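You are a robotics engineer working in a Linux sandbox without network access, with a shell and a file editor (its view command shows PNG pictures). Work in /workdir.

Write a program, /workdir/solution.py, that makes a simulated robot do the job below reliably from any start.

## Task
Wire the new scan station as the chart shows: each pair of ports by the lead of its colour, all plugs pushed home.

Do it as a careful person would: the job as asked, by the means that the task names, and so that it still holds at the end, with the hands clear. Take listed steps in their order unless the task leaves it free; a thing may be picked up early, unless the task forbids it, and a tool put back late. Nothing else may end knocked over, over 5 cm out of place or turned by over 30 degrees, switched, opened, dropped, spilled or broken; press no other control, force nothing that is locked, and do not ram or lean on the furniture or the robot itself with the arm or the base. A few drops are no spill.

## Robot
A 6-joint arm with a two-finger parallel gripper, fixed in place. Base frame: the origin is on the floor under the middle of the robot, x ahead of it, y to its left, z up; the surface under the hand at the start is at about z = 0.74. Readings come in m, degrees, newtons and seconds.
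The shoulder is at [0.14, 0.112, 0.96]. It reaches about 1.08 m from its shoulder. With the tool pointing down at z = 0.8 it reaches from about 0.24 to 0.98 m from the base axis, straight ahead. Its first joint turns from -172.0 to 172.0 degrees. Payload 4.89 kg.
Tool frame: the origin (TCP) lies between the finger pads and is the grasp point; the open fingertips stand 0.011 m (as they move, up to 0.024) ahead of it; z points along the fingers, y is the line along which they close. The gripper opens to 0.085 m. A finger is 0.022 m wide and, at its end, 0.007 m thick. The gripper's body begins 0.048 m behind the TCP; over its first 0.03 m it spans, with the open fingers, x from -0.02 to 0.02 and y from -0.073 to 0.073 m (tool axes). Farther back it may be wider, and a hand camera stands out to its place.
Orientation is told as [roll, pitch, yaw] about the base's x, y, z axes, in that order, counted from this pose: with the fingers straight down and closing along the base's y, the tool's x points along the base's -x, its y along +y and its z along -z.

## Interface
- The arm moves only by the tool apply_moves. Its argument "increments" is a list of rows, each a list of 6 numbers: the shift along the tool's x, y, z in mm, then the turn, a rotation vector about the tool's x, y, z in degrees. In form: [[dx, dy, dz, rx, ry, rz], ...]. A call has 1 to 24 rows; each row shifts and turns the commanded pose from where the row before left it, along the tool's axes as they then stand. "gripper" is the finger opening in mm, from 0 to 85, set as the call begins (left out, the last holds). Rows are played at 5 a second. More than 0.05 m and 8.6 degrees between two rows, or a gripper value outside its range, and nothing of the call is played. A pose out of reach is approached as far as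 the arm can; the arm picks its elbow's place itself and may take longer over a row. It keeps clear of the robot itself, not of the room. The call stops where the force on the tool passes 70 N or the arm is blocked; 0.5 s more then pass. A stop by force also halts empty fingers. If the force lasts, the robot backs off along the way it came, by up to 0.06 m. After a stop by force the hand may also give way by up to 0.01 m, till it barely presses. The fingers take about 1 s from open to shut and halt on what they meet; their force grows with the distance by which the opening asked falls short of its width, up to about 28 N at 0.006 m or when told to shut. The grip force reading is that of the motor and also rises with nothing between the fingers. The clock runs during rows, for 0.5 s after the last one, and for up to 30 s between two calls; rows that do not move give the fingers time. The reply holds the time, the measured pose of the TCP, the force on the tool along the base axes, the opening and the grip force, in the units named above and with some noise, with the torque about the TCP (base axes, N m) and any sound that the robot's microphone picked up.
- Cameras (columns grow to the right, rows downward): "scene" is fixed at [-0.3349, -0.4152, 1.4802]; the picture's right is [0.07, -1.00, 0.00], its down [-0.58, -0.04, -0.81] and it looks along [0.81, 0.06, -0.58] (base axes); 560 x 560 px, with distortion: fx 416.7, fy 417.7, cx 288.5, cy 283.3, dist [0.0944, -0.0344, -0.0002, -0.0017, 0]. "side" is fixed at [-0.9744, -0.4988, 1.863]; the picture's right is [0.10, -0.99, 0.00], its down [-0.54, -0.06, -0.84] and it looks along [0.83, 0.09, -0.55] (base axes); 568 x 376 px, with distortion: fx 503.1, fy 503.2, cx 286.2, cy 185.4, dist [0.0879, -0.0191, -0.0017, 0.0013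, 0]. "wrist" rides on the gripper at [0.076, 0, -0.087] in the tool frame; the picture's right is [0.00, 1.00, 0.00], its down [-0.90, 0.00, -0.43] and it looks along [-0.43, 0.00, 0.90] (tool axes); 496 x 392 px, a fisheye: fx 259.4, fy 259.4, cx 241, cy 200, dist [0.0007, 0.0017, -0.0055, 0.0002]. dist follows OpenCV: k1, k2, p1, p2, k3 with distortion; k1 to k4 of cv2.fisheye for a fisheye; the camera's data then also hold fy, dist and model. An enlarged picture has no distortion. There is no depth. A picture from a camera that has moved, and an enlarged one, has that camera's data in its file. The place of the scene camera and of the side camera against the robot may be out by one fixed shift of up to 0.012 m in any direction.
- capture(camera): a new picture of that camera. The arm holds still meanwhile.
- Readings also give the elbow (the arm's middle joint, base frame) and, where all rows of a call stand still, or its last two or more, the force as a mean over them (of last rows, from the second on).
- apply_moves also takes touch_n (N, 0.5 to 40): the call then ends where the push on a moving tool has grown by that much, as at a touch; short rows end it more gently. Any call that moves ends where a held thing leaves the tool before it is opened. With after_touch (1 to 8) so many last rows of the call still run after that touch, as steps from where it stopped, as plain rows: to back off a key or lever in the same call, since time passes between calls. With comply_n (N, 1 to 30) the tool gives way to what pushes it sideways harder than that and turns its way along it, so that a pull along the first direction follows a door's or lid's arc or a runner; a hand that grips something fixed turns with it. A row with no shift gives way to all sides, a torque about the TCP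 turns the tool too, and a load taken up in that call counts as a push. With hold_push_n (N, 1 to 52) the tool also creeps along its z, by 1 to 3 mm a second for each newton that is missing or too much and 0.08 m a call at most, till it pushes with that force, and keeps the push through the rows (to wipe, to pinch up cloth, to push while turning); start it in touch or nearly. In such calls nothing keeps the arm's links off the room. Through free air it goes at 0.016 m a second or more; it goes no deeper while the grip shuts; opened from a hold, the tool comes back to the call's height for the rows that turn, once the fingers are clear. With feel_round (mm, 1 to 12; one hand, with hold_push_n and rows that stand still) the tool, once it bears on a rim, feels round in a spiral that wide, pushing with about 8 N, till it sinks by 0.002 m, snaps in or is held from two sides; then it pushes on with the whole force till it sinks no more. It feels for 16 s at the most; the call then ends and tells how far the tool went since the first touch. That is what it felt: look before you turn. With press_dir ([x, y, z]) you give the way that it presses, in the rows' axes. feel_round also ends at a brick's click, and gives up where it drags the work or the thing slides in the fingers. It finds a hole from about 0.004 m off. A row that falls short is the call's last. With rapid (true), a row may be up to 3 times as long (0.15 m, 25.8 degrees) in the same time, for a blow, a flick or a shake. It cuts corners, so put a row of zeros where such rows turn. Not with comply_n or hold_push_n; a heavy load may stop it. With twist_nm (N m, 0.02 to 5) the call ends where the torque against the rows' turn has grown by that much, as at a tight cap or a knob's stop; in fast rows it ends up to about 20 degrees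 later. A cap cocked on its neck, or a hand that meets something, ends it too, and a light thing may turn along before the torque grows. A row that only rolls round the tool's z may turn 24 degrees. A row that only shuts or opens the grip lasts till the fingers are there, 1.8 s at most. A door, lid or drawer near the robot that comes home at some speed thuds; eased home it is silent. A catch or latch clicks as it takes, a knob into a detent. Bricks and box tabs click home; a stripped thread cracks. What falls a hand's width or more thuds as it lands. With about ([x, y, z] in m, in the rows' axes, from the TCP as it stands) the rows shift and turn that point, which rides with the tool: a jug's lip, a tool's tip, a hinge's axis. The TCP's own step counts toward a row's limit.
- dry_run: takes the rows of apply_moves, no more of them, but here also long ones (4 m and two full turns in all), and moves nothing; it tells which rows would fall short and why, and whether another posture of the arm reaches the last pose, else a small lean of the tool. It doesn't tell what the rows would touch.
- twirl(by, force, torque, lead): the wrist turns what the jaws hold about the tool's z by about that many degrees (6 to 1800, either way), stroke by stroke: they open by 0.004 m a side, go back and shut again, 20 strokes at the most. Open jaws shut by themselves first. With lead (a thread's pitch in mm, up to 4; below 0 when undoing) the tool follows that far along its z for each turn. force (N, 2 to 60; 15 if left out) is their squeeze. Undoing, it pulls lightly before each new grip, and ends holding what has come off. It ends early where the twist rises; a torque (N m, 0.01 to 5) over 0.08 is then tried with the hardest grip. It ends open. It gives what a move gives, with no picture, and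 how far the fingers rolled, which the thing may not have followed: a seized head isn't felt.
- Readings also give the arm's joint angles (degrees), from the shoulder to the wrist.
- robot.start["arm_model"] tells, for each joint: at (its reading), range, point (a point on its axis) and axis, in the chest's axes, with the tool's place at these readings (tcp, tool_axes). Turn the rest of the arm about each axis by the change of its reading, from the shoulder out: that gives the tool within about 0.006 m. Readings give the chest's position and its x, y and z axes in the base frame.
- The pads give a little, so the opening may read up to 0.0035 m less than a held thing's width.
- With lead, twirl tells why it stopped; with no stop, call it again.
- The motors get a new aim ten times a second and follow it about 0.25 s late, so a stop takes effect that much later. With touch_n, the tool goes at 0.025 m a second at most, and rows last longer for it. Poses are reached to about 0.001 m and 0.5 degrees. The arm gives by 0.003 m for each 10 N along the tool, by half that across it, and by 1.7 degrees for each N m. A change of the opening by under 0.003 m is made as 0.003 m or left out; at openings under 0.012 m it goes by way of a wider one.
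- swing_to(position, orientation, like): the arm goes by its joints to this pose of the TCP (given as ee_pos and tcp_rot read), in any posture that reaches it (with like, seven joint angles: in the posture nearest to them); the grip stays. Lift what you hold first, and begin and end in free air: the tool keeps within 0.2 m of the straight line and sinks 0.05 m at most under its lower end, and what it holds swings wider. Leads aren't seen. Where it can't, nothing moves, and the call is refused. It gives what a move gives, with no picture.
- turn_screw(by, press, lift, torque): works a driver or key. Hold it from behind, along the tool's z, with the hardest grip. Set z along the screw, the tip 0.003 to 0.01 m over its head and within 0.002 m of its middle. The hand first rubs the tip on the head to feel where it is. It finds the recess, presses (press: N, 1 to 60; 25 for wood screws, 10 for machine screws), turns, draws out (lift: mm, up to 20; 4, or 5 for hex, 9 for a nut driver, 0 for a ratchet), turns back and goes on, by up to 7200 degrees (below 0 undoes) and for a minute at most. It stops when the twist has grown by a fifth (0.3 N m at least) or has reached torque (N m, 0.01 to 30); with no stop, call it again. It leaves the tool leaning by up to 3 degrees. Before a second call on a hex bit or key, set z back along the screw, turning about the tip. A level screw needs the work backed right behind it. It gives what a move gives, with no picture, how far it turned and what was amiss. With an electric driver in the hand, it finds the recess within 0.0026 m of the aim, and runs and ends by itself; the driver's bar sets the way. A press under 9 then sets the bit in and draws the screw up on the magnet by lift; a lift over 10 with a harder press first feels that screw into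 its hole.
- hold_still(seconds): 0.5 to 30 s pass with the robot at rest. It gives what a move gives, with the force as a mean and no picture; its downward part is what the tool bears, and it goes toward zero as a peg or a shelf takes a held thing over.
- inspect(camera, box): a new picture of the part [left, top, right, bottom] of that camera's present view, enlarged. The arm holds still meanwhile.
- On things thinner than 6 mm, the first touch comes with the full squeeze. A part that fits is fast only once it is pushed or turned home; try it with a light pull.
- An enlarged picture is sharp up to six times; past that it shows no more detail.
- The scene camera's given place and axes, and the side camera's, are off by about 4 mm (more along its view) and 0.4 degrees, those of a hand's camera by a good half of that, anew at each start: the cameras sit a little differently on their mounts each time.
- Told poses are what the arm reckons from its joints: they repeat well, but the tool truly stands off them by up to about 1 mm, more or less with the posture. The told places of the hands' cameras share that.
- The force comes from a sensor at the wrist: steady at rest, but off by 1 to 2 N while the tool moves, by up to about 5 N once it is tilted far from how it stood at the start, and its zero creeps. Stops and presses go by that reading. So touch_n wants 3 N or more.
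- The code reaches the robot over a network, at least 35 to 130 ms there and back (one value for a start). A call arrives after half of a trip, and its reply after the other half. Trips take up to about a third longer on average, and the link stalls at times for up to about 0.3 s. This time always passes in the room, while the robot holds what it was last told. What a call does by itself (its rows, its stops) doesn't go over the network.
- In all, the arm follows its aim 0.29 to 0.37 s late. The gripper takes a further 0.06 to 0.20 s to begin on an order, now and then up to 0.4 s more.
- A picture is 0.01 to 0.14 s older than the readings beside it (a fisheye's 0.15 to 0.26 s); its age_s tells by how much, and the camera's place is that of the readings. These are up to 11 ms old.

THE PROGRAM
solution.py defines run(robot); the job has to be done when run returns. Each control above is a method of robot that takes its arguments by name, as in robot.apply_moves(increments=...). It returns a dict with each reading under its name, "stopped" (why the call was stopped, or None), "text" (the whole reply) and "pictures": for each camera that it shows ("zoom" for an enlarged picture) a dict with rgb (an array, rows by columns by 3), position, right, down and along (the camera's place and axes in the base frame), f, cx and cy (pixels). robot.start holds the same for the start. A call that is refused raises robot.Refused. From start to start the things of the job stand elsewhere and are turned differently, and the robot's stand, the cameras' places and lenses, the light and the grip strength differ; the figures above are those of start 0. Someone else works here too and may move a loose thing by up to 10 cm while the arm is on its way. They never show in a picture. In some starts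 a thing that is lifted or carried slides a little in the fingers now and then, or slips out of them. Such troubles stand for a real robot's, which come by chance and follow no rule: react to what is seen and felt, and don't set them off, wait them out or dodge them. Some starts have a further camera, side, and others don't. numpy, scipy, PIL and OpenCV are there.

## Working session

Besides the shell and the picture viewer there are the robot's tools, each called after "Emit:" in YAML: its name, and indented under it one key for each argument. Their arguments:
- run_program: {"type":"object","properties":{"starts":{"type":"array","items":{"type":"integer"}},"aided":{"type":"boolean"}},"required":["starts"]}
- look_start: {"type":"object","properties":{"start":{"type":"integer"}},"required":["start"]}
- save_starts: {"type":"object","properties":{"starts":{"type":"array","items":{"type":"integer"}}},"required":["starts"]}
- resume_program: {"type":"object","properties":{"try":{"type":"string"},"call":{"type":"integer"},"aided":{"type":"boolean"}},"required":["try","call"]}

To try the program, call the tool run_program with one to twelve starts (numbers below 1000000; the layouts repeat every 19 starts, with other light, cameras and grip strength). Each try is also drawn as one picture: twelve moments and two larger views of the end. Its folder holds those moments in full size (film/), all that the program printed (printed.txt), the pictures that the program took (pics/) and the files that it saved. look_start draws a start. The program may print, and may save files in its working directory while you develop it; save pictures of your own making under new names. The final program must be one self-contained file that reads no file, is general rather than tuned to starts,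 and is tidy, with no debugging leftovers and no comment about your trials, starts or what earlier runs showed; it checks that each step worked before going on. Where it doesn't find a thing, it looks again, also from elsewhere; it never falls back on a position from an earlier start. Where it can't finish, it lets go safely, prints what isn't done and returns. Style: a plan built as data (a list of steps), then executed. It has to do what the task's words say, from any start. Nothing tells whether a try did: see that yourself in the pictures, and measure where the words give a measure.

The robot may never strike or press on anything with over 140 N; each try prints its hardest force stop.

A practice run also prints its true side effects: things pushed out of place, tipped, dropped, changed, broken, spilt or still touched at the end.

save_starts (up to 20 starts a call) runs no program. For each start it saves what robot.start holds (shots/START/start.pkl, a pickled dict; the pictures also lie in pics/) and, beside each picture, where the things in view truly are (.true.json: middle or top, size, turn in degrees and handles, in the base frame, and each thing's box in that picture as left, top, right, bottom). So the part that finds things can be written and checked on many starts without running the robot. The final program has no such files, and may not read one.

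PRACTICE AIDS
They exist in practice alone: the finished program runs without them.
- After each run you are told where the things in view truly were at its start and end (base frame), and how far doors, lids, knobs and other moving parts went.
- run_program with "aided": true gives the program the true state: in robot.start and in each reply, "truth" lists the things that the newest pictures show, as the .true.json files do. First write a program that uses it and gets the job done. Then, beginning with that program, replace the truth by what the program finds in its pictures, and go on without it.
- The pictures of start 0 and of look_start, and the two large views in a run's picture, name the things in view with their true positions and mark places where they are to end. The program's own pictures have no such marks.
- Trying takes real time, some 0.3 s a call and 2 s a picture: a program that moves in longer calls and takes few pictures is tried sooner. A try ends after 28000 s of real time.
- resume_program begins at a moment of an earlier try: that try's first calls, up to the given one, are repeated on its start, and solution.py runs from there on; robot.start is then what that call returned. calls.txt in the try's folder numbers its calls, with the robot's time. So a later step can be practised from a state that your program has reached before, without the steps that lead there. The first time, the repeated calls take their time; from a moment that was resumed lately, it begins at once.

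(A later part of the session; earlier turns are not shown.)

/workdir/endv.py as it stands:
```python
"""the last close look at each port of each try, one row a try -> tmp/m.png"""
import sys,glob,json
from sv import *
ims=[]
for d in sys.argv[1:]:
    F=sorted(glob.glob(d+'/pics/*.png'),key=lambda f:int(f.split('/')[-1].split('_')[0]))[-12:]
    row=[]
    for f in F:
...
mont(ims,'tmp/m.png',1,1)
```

View /workdir/tmp/m.png

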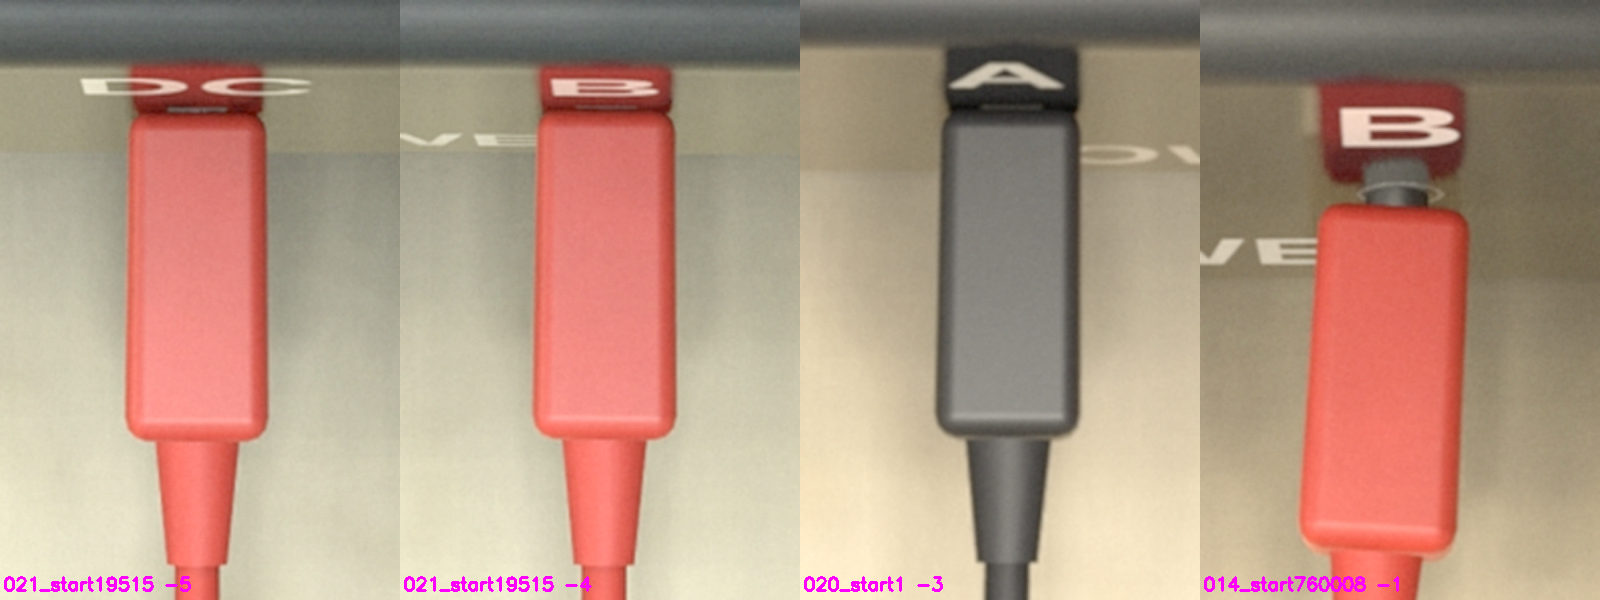

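Emit:
run_program:
  starts: [959186,729036,910366,429703,545817,569647,846134,206258,510147,168462,466069,792063]

```text
start 959186: the program ran to its end; ended at 626 s after 389 calls; force stops 0; side effects: none; picture: runs/022_start959186/film.png
truly, at the start (base frame, m): black lead middle [0.689, 0.023, 0.743]; black plug middle [0.776, -0.078, 0.746], turned -157.0 degrees; black plug middle [0.703, -0.11, 0.746], turned -157.0 degrees; blue lead middle [0.549, -0.202, 0.742]; blue plug middle [0.682, -0.199, 0.745], turned -106.0 degrees; blue plug middle [0.66, -0.276, 0.745], turned -106.0 degrees; red lead middle [0.452, -0.308, 0.743]; red plug middle [0.585, -0.312, 0.746], turned -109.0 degrees; red plug middle [0.559, -0.387, 0.746], turned -109.0 degrees; green lead middle [0.382, -0.374, 0.742]; green plug middle [0.512, -0.406, 0.745], turned -121.0 degrees; green plug middle [0.47, -0.474, 0.745], turned -121.0 degrees; yellow lead middle [0.271, -0.289, 0.742]; yellow plug middle [0.382, -0.366, 0.747], turned -143.0 degrees; yellow plug middle [0.318, -0.416, 0.747], turned -142.0 degrees; white lead middle [0.116, -0.512, 0.742]
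truly, at the end (base frame, m): black lead middle [0.688, -0.129, 0.759]; black plug middle [0.828, -0.163, 0.78], turned -135.0 degrees; black plug middle [0.727, -0.264, 0.78], turned -135.0 degrees; blue lead middle [0.623, -0.212, 0.76]; blue plug middle [0.792, -0.198, 0.78], turned -135.0 degrees; blue plug middle [0.61, -0.381, 0.78], turned -135.0 degrees; red lead middle [0.58, -0.234, 0.758]; red plug middle [0.696, -0.295, 0.78], turned -135.0 degrees; red plug middle [0.64, -0.351, 0.78], turned -135.0 degrees; green lead middle [0.392, -0.435, 0.759]; green plug middle [0.55, -0.44, 0.78], turned -135.0 degrees; green plug middle [0.394, -0.596, 0.78], turned -135.0 degrees; yellow lead middle [0.398, -0.416, 0.758]; yellow plug middle [0.522, -0.471, 0.78], turned -135.0 degrees; yellow plug middle [0.463, -0.531, 0.78], turned -135.0 degrees; white lead middle [0.395, -0.48, 0.77]
All plugs are home.

start 729036: the program ran to its end; ended at 591 s after 380 calls; force stops 0; side effects: none; picture: runs/022_start729036/film.png
truly, at the start (base frame, m): black lead middle [0.662, -0.062, 0.743]; black plug middle [0.784, -0.118, 0.746], turned -132.0 degrees; black plug middle [0.73, -0.178, 0.746], turned -132.0 degrees; blue lead middle [0.435, -0.172, 0.742]; blue plug middle [0.55, -0.239, 0.745], turned -138.0 degrees; blue plug middle [0.491, -0.293, 0.745], turned -138.0 degrees; red lead middle [0.427, -0.334, 0.743]; red plug middle [0.556, -0.362, 0.746], turned -120.0 degrees; red plug middle [0.516, -0.431, 0.746], turned -120.0 degrees; green lead middle [0.307, -0.324, 0.742]; green plug middle [0.429, -0.377, 0.745], turned -131.0 degrees; green plug middle [0.377, -0.437, 0.745], turned -131.0 degrees; yellow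 lead middle [0.305, -0.483, 0.743]; yellow plug middle [0.44, -0.479, 0.747], turned -106.0 degrees; yellow plug middle [0.418, -0.556, 0.747], turned -106.0 degrees; white lead middle [0.134, -0.588, 0.742]
truly, at the end (base frame, m): black lead middle [0.653, -0.164, 0.758]; black plug middle [0.792, -0.199, 0.78], turned -135.0 degrees; black plug middle [0.691, -0.3, 0.78], turned -135.0 degrees; blue lead middle [0.589, -0.246, 0.76]; blue plug middle [0.757, -0.234, 0.78], turned -135.0 degrees; blue plug middle [0.575, -0.416, 0.78], turned -135.0 degrees; red lead middle [0.548, -0.269, 0.759]; red plug middle [0.66, -0.331, 0.78], turned -135.0 degrees; red plug middle [0.604, -0.387, 0.78], turned -135.0 degrees; green lead middle [0.357, -0.47, 0.759]; green plug middle [0.515, -0.476, 0.78], turned -135.0 degrees; green plug middle [0.359, -0.632, 0.78], turned -135.0 degrees; yellow lead middle [0.362, -0.453, 0.758]; yellow plug middle [0.487, -0.507, 0.78], turned -135.0 degrees; yellow plug middle [0.428, -0.566, 0.78], turned -135.0 degrees; white lead middle [0.36, -0.515, 0.77]
All plugs are home.

start 910366: the program ran to its end; ended at 649 s after 407 calls; force stops 0; side effects: none; picture: runs/022_start910366/film.png
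truly, at the start (base frame, m): black lead middle [0.766, 0.007, 0.743]; black plug middle [0.89, -0.04, 0.746], turned -128.0 degrees; black plug middle [0.841, -0.103, 0.746], turned -128.0 degrees; blue lead middle [0.649, -0.04, 0.742]; blue plug middle [0.726, -0.149, 0.745], turned -162.0 degrees; blue plug middle [0.65, -0.173, 0.745], turned -162.0 degrees; red lead middle [0.467, -0.255, 0.745]; red plug middle [0.591, -0.331, 0.746], turned -129.0 degrees; red plug middle [0.514, -0.364, 0.746], turned -130.0 degrees; green lead middle [0.42, -0.225, 0.742]; green plug middle [0.551, -0.25, 0.745], turned -119.0 degrees; green plug middle [0.514, -0.321, 0.745], turned -118.0 degrees; yellow lead middle [0.374, -0.353, 0.743]; yellow plug middle [0.453, -0.458, 0.747], turned -159.0 degrees; yellow plug middle [0.382, -0.491, 0.747], turned -162.0 degrees; white lead middle [0.186, -0.532, 0.742]
truly, at the end (base frame, m): black lead middle [0.723, -0.094, 0.76]; black plug middle [0.863, -0.128, 0.78], turned -135.0 degrees; black plug middle [0.762, -0.229, 0.78], turned -135.0 degrees; blue lead middle [0.659, -0.176, 0.762]; blue plug middle [0.828, -0.163, 0.78], turned -135.0 degrees; blue plug middle [0.645, -0.345, 0.78], turned -135.0 degrees; red lead middle [0.618, -0.197, 0.758]; red plug middle [0.731, -0.26, 0.78], turned -135.0 degrees; red plug middle [0.675, -0.316, 0.78], turned -135.0 degrees; green lead middle [0.427, -0.4, 0.761]; green plug middle [0.586, -0.405, 0.78], turned -135.0 degrees; green plug middle [0.43, -0.561, 0.78], turned -135.0 degrees; yellow lead middle [0.437, -0.378, 0.757]; yellow plug middle [0.558, -0.436, 0.78], turned -135.0 degrees; yellow plug middle [0.498, -0.496, 0.78], turned -135.0 degrees; white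 lead middle [0.43, -0.444, 0.77]
All plugs are home.

start 429703: the program ran to its end; ended at 624 s after 408 calls; force stops 0; side effects: none; picture: runs/022_start429703/film.png
truly, at the start (base frame, m): black lead middle [0.622, -0.182, 0.742]; black plug middle [0.713, -0.28, 0.746], turned -155.0 degrees; black plug middle [0.64, -0.314, 0.746], turned -155.0 degrees; blue lead middle [0.485, -0.312, 0.742]; blue plug middle [0.606, -0.368, 0.745], turned -133.0 degrees; blue plug middle [0.552, -0.427, 0.745], turned -133.0 degrees; red lead middle [0.452, -0.53, 0.743]; red plug middle [0.584, -0.513, 0.746], turned -102.0 degrees; red plug middle [0.57, -0.592, 0.746], turned -102.0 degrees; green lead middle [0.382, -0.474, 0.744]; green plug middle [0.505, -0.533, 0.746], turned -135.0 degrees; green plug middle [0.447, -0.587, 0.746], turned -130.0 degrees; yellow lead middle [0.271, -0.651, 0.743]; yellow plug middle [0.399, -0.694, 0.747], turned -126.0 degrees; yellow plug middle [0.352, -0.759, 0.747], turned -126.0 degrees; white lead middle [0.135, -0.614, 0.739]
truly, at the end (base frame, m): black lead middle [0.727, -0.302, 0.758]; black plug middle [0.863, -0.34, 0.78], turned -135.0 degrees; black plug middle [0.762, -0.441, 0.78], turned -135.0 degrees; blue lead middle [0.659, -0.389, 0.76]; blue plug middle [0.828, -0.375, 0.78], turned -135.0 degrees; blue plug middle [0.645, -0.558, 0.78], turned -135.0 degrees; red lead middle [0.619, -0.408, 0.76]; red plug middle [0.731, -0.472, 0.78], turned -135.0 degrees; red plug middle [0.675, -0.528, 0.78], turned -135.0 degrees; green lead middle [0.426, -0.613, 0.76]; green plug middle [0.586, -0.617, 0.78], turned -135.0 degrees; green plug middle [0.43, -0.773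, 0.78], turned -135.0 degrees; yellow lead middle [0.437, -0.589, 0.758]; yellow plug middle [0.558, -0.648, 0.78], turned -135.0 degrees; yellow plug middle [0.498, -0.708, 0.78], turned -135.0 degrees; white lead middle [0.43, -0.657, 0.768]
All plugs are home.

start 545817: the program ran to its end; ended at 953 s after 576 calls; force stops 0; side effects: none; picture: runs/022_start545817/film.png
truly, at the start (base frame, m): black lead middle [0.592, -0.02, 0.743]; black plug middle [0.671, -0.127, 0.746], turned -161.0 degrees; black plug middle [0.595, -0.154, 0.746], turned -161.0 degrees; blue lead middle [0.454, -0.252, 0.742]; blue plug middle [0.586, -0.264, 0.745], turned -107.0 degrees; blue plug middle [0.565, -0.317, 0.745], turned -105.0 degrees; red lead middle [0.394, -0.301, 0.744]; red plug middle [0.507, -0.374, 0.746], turned -138.0 degrees; red plug middle [0.445, -0.422, 0.746], turned -142.0 degrees; green lead middle [0.341, -0.407, 0.742]; green plug middle [0.441, -0.495, 0.745], turned -149.0 degrees; green plug middle [0.373, -0.536, 0.745], turned -149.0 degrees; yellow lead middle [0.267, -0.509, 0.743]; yellow plug middle [0.369, -0.597, 0.747], turned -148.0 degrees; yellow plug middle [0.301, -0.639, 0.747], turned -148.0 degrees; white lead middle [0.034, -0.572, 0.742]
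truly, at the end (base frame, m): black lead middle [0.621, -0.196, 0.76]; black plug middle [0.757, -0.234, 0.78], turned -135.0 degrees; black plug middle [0.656, -0.335, 0.78], turned -135.0 degrees; blue lead middle [0.572, -0.3, 0.768]; blue plug middle [0.539, -0.451, 0.78], turned -135.0 degrees; blue plug middle [0.721, -0.269, 0.78], turned -134.0 degrees; red lead middle [0.507, -0.307, 0.758]; red plug middle [0.625, -0.366, 0.78], turned -135.0 degrees; red plug middle [0.569, -0.422, 0.78], turned -135.0 degrees; green lead middle [0.321, -0.506, 0.759]; green plug middle [0.48, -0.511, 0.78], turned -135.0 degrees; green plug middle [0.323, -0.667, 0.78], turned -135.0 degrees; yellow lead middle [0.328, -0.487, 0.758]; yellow plug middle [0.452, -0.542, 0.78], turned -135.0 degrees; yellow plug middle [0.392, -0.602, 0.78], turned -135.0 degrees; white lead middle [0.324, -0.551, 0.77]
Trying again: there is no room to grip the blue plug.
Trying again: a loose plug does not show.
Trying again: a loose plug does not show.
All plugs are home.

start 569647: the program ran to its end; ended at 692 s after 428 calls; force stops 0; side effects: none; picture: runs/022_start569647/film.png
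truly, at the start (base frame, m): black lead middle [0.571, -0.067, 0.742]; black plug middle [0.646, -0.177, 0.746], turned -163.0 degrees; black plug middle [0.569, -0.201, 0.746], turned -163.0 degrees; blue lead middle [0.586, -0.159, 0.744]; blue plug middle [0.694, -0.238, 0.745], turned -148.0 degrees; blue plug middle [0.626, -0.28, 0.745], turned -148.0 degrees; red lead middle [0.454, -0.277, 0.743]; red plug middle [0.573, -0.335, 0.746], turned -133.0 degrees; red plug middle [0.519, -0.393, 0.746], turned -133.0 degrees; green lead middle [0.409, -0.381, 0.742]; green plug middle [0.498, -0.481, 0.745], turned -156.0 degrees; green plug middle [0.424, -0.513, 0.745], turned -156.0 degrees; yellow lead middle [0.287, -0.519, 0.743]; yellow plug middle [0.408, -0.579, 0.747], turned -134.0 degrees; yellow plug middle [0.353, -0.637, 0.747], turned -134.0 degrees; white lead middle [0.226, -0.454, 0.743]
truly, at the end (base frame, m): black lead middle [0.684, -0.206, 0.761]; black plug middle [0.828, -0.234, 0.78], turned -135.0 degrees; black plug middle [0.727, -0.335, 0.78], turned -135.0 degrees; blue lead middle [0.647, -0.272, 0.765]; blue plug middle [0.792, -0.269, 0.78], turned -135.0 degrees; blue plug middle [0.61, -0.451, 0.78], turned -135.0 degrees; red lead middle [0.583, -0.302, 0.758]; red plug middle [0.696, -0.366, 0.78], turned -135.0 degrees; red plug middle [0.64, -0.422, 0.78], turned -135.0 degrees; green lead middle [0.391, -0.506, 0.759]; green plug middle [0.55, -0.511, 0.78], turned -135.0 degrees; green plug middle [0.394, -0.667, 0.78], turned -135.0 degrees; yellow lead middle [0.398, -0.487, 0.758]; yellow plug middle [0.522, -0.542, 0.78], turned -135.0 degrees; yellow plug middle [0.463, -0.602, 0.78], turned -135.0 degrees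; white lead middle [0.395, -0.55, 0.77]
All plugs are home.

start 846134: the program ran to its end; ended at 699 s after 440 calls; force stops 0; side effects: none; picture: runs/022_start846134/film.png
truly, at the start (base frame, m): black lead middle [0.607, -0.275, 0.743]; black plug middle [0.739, -0.296, 0.746], turned -117.0 degrees; black plug middle [0.703, -0.368, 0.746], turned -117.0 degrees; blue lead middle [0.482, -0.32, 0.744]; blue plug middle [0.609, -0.353, 0.745], turned -117.0 degrees; blue plug middle [0.575, -0.413, 0.746], turned -121.0 degrees; red lead middle [0.486, -0.417, 0.743]; red plug middle [0.588, -0.504, 0.746], turned -148.0 degrees; red plug middle [0.52, -0.546, 0.746], turned -148.0 degrees; green lead middle [0.361, -0.449, 0.742]; green plug middle [0.445, -0.553, 0.745], turned -159.0 degrees; green plug middle [0.371, -0.582, 0.745], turned -159.0 degrees; yellow lead middle [0.292, -0.607, 0.743]; yellow plug middle [0.416, -0.661, 0.747], turned -131.0 degrees; yellow plug middle [0.364, -0.721, 0.747], turned -131.0 degrees; white lead middle [0.133, -0.739, 0.742]
truly, at the end (base frame, m): black lead middle [0.655, -0.303, 0.758]; black plug middle [0.792, -0.34, 0.78], turned -135.0 degrees; black plug middle [0.691, -0.441, 0.78], turned -135.0 degrees; blue lead middle [0.587, -0.389, 0.761]; blue plug middle [0.757, -0.375, 0.78], turned -135.0 degrees; blue plug middle [0.575, -0.557, 0.78], turned -135.0 degrees; red lead middle [0.545, -0.411, 0.759]; red plug middle [0.66, -0.472, 0.78], turned -135.0 degrees; red plug middle [0.604, -0.528, 0.78], turned -135.0 degrees; green lead middle [0.357, -0.611, 0.759]; green plug middle [0.515, -0.617, 0.78], turned -135.0 degrees; green plug middle [0.359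, -0.773, 0.78], turned -135.0 degrees; yellow lead middle [0.368, -0.588, 0.758]; yellow plug middle [0.487, -0.648, 0.78], turned -135.0 degrees; yellow plug middle [0.427, -0.708, 0.78], turned -135.0 degrees; white lead middle [0.36, -0.656, 0.77]
All plugs are home.

start 206258: the program ran to its end; ended at 636 s after 403 calls; force stops 0; side effects: none; picture: runs/022_start206258/film.png
truly, at the start (base frame, m): black lead middle [0.644, -0.034, 0.743]; black plug middle [0.701, -0.155, 0.746], turned -172.0 degrees; black plug middle [0.621, -0.165, 0.746], turned -172.0 degrees; blue lead middle [0.538, -0.141, 0.742]; blue plug middle [0.605, -0.255, 0.745], turned -167.0 degrees; blue plug middle [0.527, -0.273, 0.745], turned -167.0 degrees; red lead middle [0.31, -0.354, 0.744]; red plug middle [0.435, -0.349, 0.746], turned -111.0 degrees; red plug middle [0.428, -0.43, 0.746], turned -110.0 degrees; green lead middle [0.28, -0.392, 0.743]; green plug middle [0.396, -0.46, 0.746], turned -136.0 degrees; green plug middle [0.335, -0.513, 0.745], turned -138.0 degrees; yellow lead middle [0.188, -0.549, 0.744]; yellow plug middle [0.3, -0.619, 0.747], turned -137.0 degrees; yellow plug middle [0.242, -0.674, 0.747], turned -138.0 degrees; white lead middle [0.069, -0.571, 0.742]
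truly, at the end (base frame, m): black lead middle [0.621, -0.196, 0.759]; black plug middle [0.757, -0.234, 0.78], turned -135.0 degrees; black plug middle [0.656, -0.335, 0.78], turned -135.0 degrees; blue lead middle [0.553, -0.282, 0.758]; blue plug middle [0.722, -0.269, 0.78], turned -135.0 degrees; blue plug middle [0.539, -0.451, 0.78], turned -135.0 degrees; red lead middle [0.488, -0.384, 0.767]; red plug middle [0.625, -0.366, 0.78], turned -134.0 degrees; red plug middle [0.569, -0.422, 0.78], turned -135.0 degrees; green lead middle [0.336, -0.497, 0.759]; green plug middle [0.48, -0.511, 0.78], turned -135.0 degrees; green plug middle [0.324, -0.667, 0.78], turned -135.0 degrees; yellow lead middle [0.327, -0.489, 0.757]; yellow plug middle [0.452, -0.542, 0.78], turned -135.0 degrees; yellow plug middle [0.392, -0.601, 0.78], turned -135.0 degrees; white lead middle [0.324, -0.551, 0.77]
All plugs are home.

start 510147: the program ran to its end; ended at 1096 s after 632 calls; force stops 0; side effects: none; picture: runs/022_start510147/film.png
truly, at the start (base frame, m): black lead middle [0.657, -0.117, 0.743]; black plug middle [0.761, -0.201, 0.746], turned -146.0 degrees; black plug middle [0.694, -0.246, 0.746], turned -146.0 degrees; blue lead middle [0.448, -0.271, 0.742]; blue plug middle [0.581, -0.257, 0.745], turned -101.0 degrees; blue plug middle [0.565, -0.335, 0.745], turned -101.0 degrees; red lead middle [0.36, -0.389, 0.743]; red plug middle [0.483, -0.442, 0.746], turned -131.0 degrees; red plug middle [0.43, -0.502, 0.746], turned -130.0 degrees; green lead middle [0.261, -0.394, 0.743]; green plug middle [0.395, -0.43, 0.745], turned -121.0 degrees; green plug middle [0.341, -0.494, 0.745], turned -122.0 degrees;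 yellow lead middle [0.135, -0.582, 0.745]; yellow plug middle [0.266, -0.577, 0.747], turned -109.0 degrees; yellow plug middle [0.252, -0.657, 0.747], turned -106.0 degrees; white lead middle [0.129, -0.593, 0.743]
truly, at the end (base frame, m): black lead middle [0.618, -0.199, 0.758]; black plug middle [0.757, -0.234, 0.78], turned -135.0 degrees; black plug middle [0.656, -0.335, 0.78], turned -135.0 degrees; blue lead middle [0.544, -0.303, 0.76]; blue plug middle [0.722, -0.269, 0.78], turned -135.0 degrees; blue plug middle [0.539, -0.452, 0.78], turned -135.0 degrees; red lead middle [0.492, -0.33, 0.76]; red plug middle [0.624, -0.366, 0.78], turned -134.0 degrees; red plug middle [0.569, -0.422, 0.78], turned -135.0 degrees; green lead middle [0.363, -0.498, 0.761]; green plug middle [0.48, -0.511, 0.78], turned -135.0 degrees; green plug middle [0.323, -0.667, 0.78], turned -135.0 degrees; yellow lead middle [0.364, -0.487, 0.762]; yellow plug middle [0.452, -0.542, 0.78], turned -135.0 degrees; yellow plug middle [0.392, -0.602, 0.78], turned -135.0 degrees; white lead middle [0.327, -0.547, 0.77]
Trying again: the yellow plug has slid in the fingers.
Trying again: the green plug has slid in the fingers.
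All plugs are home.

start 168462: the program ran to its end; ended at 663 s after 430 calls; force stops 0; side effects: none; picture: runs/022_start168462/film.png
truly, at the start (base frame, m): black lead middle [0.571, -0.067, 0.742]; black plug middle [0.646, -0.177, 0.746], turned -163.0 degrees; black plug middle [0.569, -0.2, 0.746], turned -163.0 degrees; blue lead middle [0.586, -0.159, 0.744]; blue plug middle [0.694, -0.238, 0.745], turned -148.0 degrees; blue plug middle [0.626, -0.279, 0.745], turned -148.0 degrees; red lead middle [0.454, -0.277, 0.743]; red plug middle [0.573, -0.335, 0.746], turned -133.0 degrees; red plug middle [0.519, -0.393, 0.746], turned -133.0 degrees; green lead middle [0.409, -0.381, 0.742]; green plug middle [0.498, -0.481, 0.745], turned -156.0 degrees; green plug middle [0.424, -0.513, 0.745], turned -156.0 degrees; yellow lead middle [0.287, -0.519, 0.743]; yellow plug middle [0.408, -0.579, 0.747], turned -134.0 degrees; yellow plug middle [0.353, -0.637, 0.747], turned -134.0 degrees; white lead middle [0.226, -0.454, 0.743]
truly, at the end (base frame, m): black lead middle [0.684, -0.206, 0.761]; black plug middle [0.828, -0.234, 0.78], turned -135.0 degrees; black plug middle [0.727, -0.335, 0.78], turned -135.0 degrees; blue lead middle [0.647, -0.272, 0.765]; blue plug middle [0.792, -0.269, 0.78], turned -135.0 degrees; blue plug middle [0.61, -0.451, 0.78], turned -135.0 degrees; red lead middle [0.583, -0.302, 0.758]; red plug middle [0.696, -0.366, 0.78], turned -135.0 degrees; red plug middle [0.64, -0.422, 0.78], turned -135.0 degrees; green lead middle [0.391, -0.506, 0.759]; green plug middle [0.55, -0.511, 0.78], turned -135.0 degrees; green plug middle [0.394, -0.667, 0.78], turned -135.0 degrees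; yellow lead middle [0.398, -0.487, 0.758]; yellow plug middle [0.522, -0.542, 0.78], turned -135.0 degrees; yellow plug middle [0.463, -0.601, 0.78], turned -135.0 degrees; white lead middle [0.395, -0.55, 0.77]
All plugs are home.

start 466069: the program ran to its end; ended at 631 s after 405 calls; force stops 0; side effects: none; picture: runs/022_start466069/film.png
truly, at the start (base frame, m): black lead middle [0.622, -0.182, 0.742]; black plug middle [0.713, -0.28, 0.746], turned -155.0 degrees; black plug middle [0.64, -0.314, 0.746], turned -155.0 degrees; blue lead middle [0.485, -0.312, 0.742]; blue plug middle [0.606, -0.368, 0.745], turned -133.0 degrees; blue plug middle [0.552, -0.427, 0.745], turned -133.0 degrees; red lead middle [0.452, -0.53, 0.743]; red plug middle [0.584, -0.513, 0.746], turned -102.0 degrees; red plug middle [0.57, -0.592, 0.746], turned -102.0 degrees; green lead middle [0.382, -0.474, 0.744]; green plug middle [0.505, -0.533, 0.746], turned -135.0 degrees; green plug middle [0.447, -0.587, 0.746], turned -130.0 degrees; yellow lead middle [0.271, -0.651, 0.743]; yellow plug middle [0.399, -0.694, 0.747], turned -126.0 degrees; yellow plug middle [0.352, -0.759, 0.747], turned -126.0 degrees; white lead middle [0.135, -0.614, 0.739]
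truly, at the end (base frame, m): black lead middle [0.727, -0.302, 0.758]; black plug middle [0.863, -0.34, 0.78], turned -135.0 degrees; black plug middle [0.762, -0.441, 0.78], turned -135.0 degrees; blue lead middle [0.659, -0.389, 0.76]; blue plug middle [0.828, -0.375, 0.78], turned -135.0 degrees; blue plug middle [0.645, -0.558, 0.78], turned -135.0 degrees; red lead middle [0.619, -0.408, 0.76]; red plug middle [0.731, -0.472, 0.78], turned -135.0 degrees; red plug middle [0.675, -0.528, 0.78], turned -135.0 degrees; green lead middle [0.428, -0.612, 0.759]; green plug middle [0.586, -0.617, 0.78], turned -135.0 degrees; green plug middle [0.429, -0.773, 0.78], turned -135.0 degrees; yellow lead middle [0.432, -0.595, 0.758]; yellow plug middle [0.557, -0.648, 0.78], turned -135.0 degrees; yellow plug middle [0.498, -0.708, 0.78], turned -135.0 degrees; white lead middle [0.43, -0.657, 0.77]
All plugs are home.

start 792063: the program ran to its end; ended at 671 s after 425 calls; force stops 0; side effects: none; picture: runs/022_start792063/film.png
truly, at the start (base frame, m): black lead middle [0.707, -0.194, 0.743]; black plug middle [0.812, -0.276, 0.746], turned -145.0 degrees; black plug middle [0.746, -0.321, 0.746], turned -145.0 degrees; blue lead middle [0.524, -0.312, 0.742]; blue plug middle [0.657, -0.308, 0.745], turned -106.0 degrees; blue plug middle [0.636, -0.385, 0.745], turned -106.0 degrees; red lead middle [0.48, -0.421, 0.743]; red plug middle [0.601, -0.478, 0.746], turned -133.0 degrees; red plug middle [0.549, -0.533, 0.746], turned -132.0 degrees; green lead middle [0.421, -0.461, 0.743]; green plug middle [0.502, -0.563, 0.745], turned -155.0 degrees; green plug middle [0.436, -0.595, 0.745], turned -158.0 degrees; yellow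 lead middle [0.3, -0.562, 0.743]; yellow plug middle [0.411, -0.64, 0.747], turned -142.0 degrees; yellow plug middle [0.347, -0.689, 0.747], turned -142.0 degrees; white lead middle [0.152, -0.645, 0.742]
truly, at the end (base frame, m): black lead middle [0.689, -0.27, 0.758]; black plug middle [0.828, -0.305, 0.78], turned -135.0 degrees; black plug middle [0.727, -0.406, 0.78], turned -135.0 degrees; blue lead middle [0.623, -0.354, 0.761]; blue plug middle [0.792, -0.34, 0.78], turned -136.0 degrees; blue plug middle [0.61, -0.522, 0.78], turned -135.0 degrees; red lead middle [0.557, -0.449, 0.762]; red plug middle [0.695, -0.437, 0.78], turned -135.0 degrees; red plug middle [0.64, -0.493, 0.78], turned -135.0 degrees; green lead middle [0.413, -0.566, 0.759]; green plug middle [0.551, -0.581, 0.78], turned -135.0 degrees; green plug middle [0.394, -0.738, 0.78], turned -135.0 degrees; yellow lead middle [0.406, -0.55, 0.757]; yellow plug middle [0.522, -0.613, 0.78], turned -135.0 degrees; yellow plug middle [0.463, -0.672, 0.78], turned -135.0 degrees; white lead middle [0.395, -0.621, 0.769]
All plugs are home.
```

```bash
cd /workdir && md5sum solution.py final_a.py && ls -d runs/022_* && python3 endv.py runs/022_* && ls -la tmp/m.png
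```

```text
c57a01cf52ebc8ab6de2c05eef733eba  solution.py
c57a01cf52ebc8ab6de2c05eef733eba  final_a.py
runs/022_start168462
runs/022_start206258
runs/022_start429703
runs/022_start466069
runs/022_start510147
runs/022_start545817
runs/022_start569647
runs/022_start729036
runs/022_start792063
runs/022_start846134
runs/022_start910366
runs/022_start959186
-rw-r--r-- 1 agent agent 3123364 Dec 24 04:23 tmp/m.png
```

View /workdir/tmp/m.png

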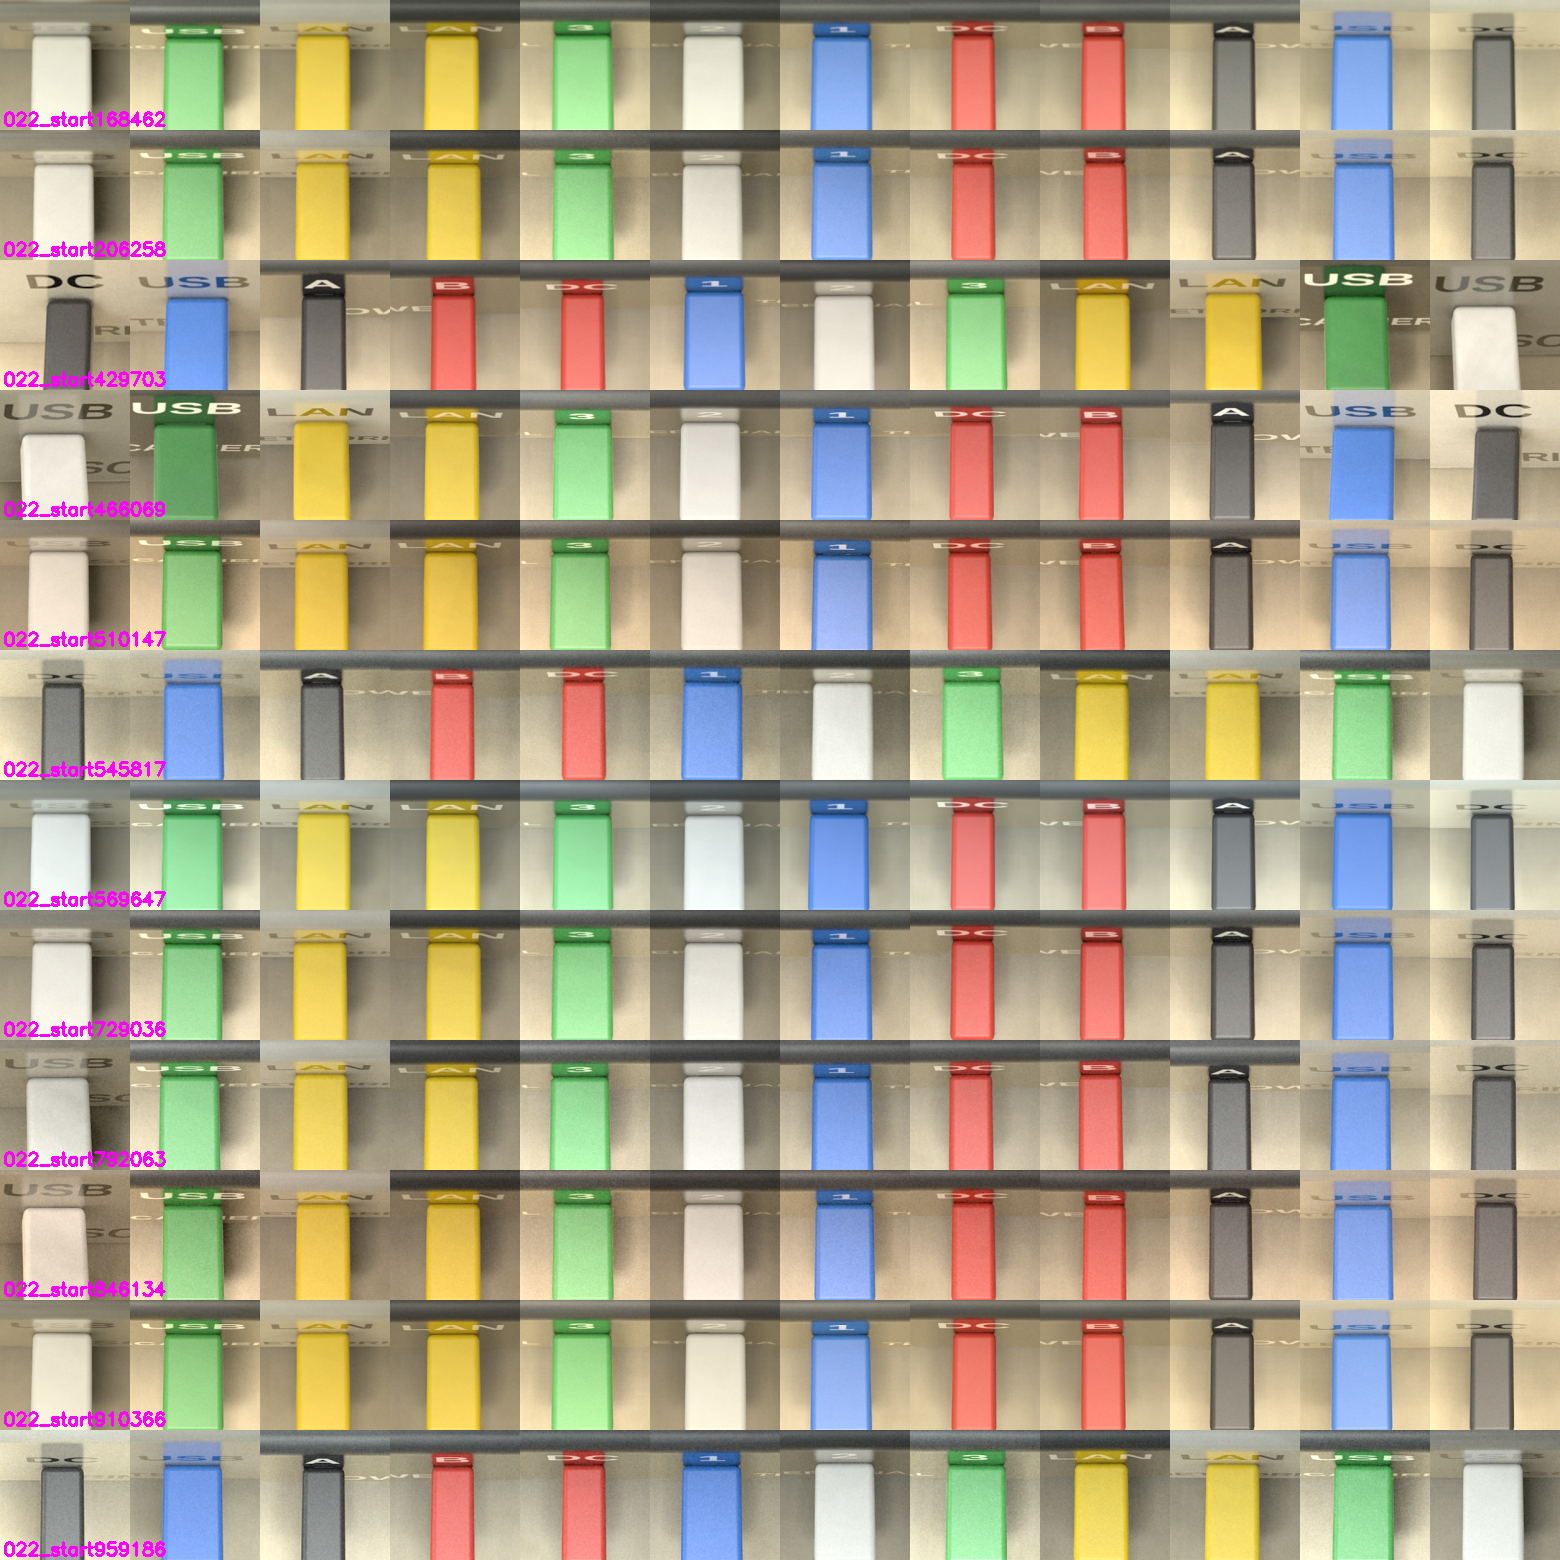

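```bash
cd /workdir && cat endv.py && for d in runs/022_*; do echo "== $d"; cat $d/printed.txt | head -20; done
```

```text
"""the last close look at each port of each try, one row a try -> tmp/m.png"""
import sys,glob,json
from sv import *
ims=[]
for d in sys.argv[1:]:
    F=sorted(glob.glob(d+'/pics/*.png'),key=lambda f:int(f.split('/')[-1].split('_')[0]))[-12:]
    row=[]
    for f in F:
        im=cv2.imread(f)[::-1,::-1,::-1]; h,w=im.shape[:2]; im=im[0:int(h*.42),int(w*.29):int(w*.71)].astype(np.float32)
        im=cv2.resize(im,(130,130),interpolation=cv2.INTER_AREA); row.append(np.clip(255*(im/np.percentile(im,99.5))**0.75,0,255).astype(np.uint8))
    row=np.hstack(row).copy(); cv2.putText(row,d[5:],(3,125),0,0.6,(255,0,255),2); ims.append(row)
mont(ims,'tmp/m.png',1,1)
== runs/022_start168462
All plugs are home.
== runs/022_start206258
All plugs are home.
== runs/022_start429703
All plugs are home.
== runs/022_start466069
All plugs are home.
== runs/022_start510147
Trying again: the yellow plug has slid in the fingers.
Trying again: the green plug has slid in the fingers.
All plugs are home.
== runs/022_start545817
Trying again: there is no room to grip the blue plug.
Trying again: a loose plug does not show.
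Trying again: a loose plug does not show.
All plugs are home.
== runs/022_start569647
All plugs are home.
== runs/022_start729036
All plugs are home.
== runs/022_start792063
All plugs are home.
== runs/022_start846134
All plugs are home.
== runs/022_start910366
All plugs are home.
== runs/022_start959186
All plugs are home.
```

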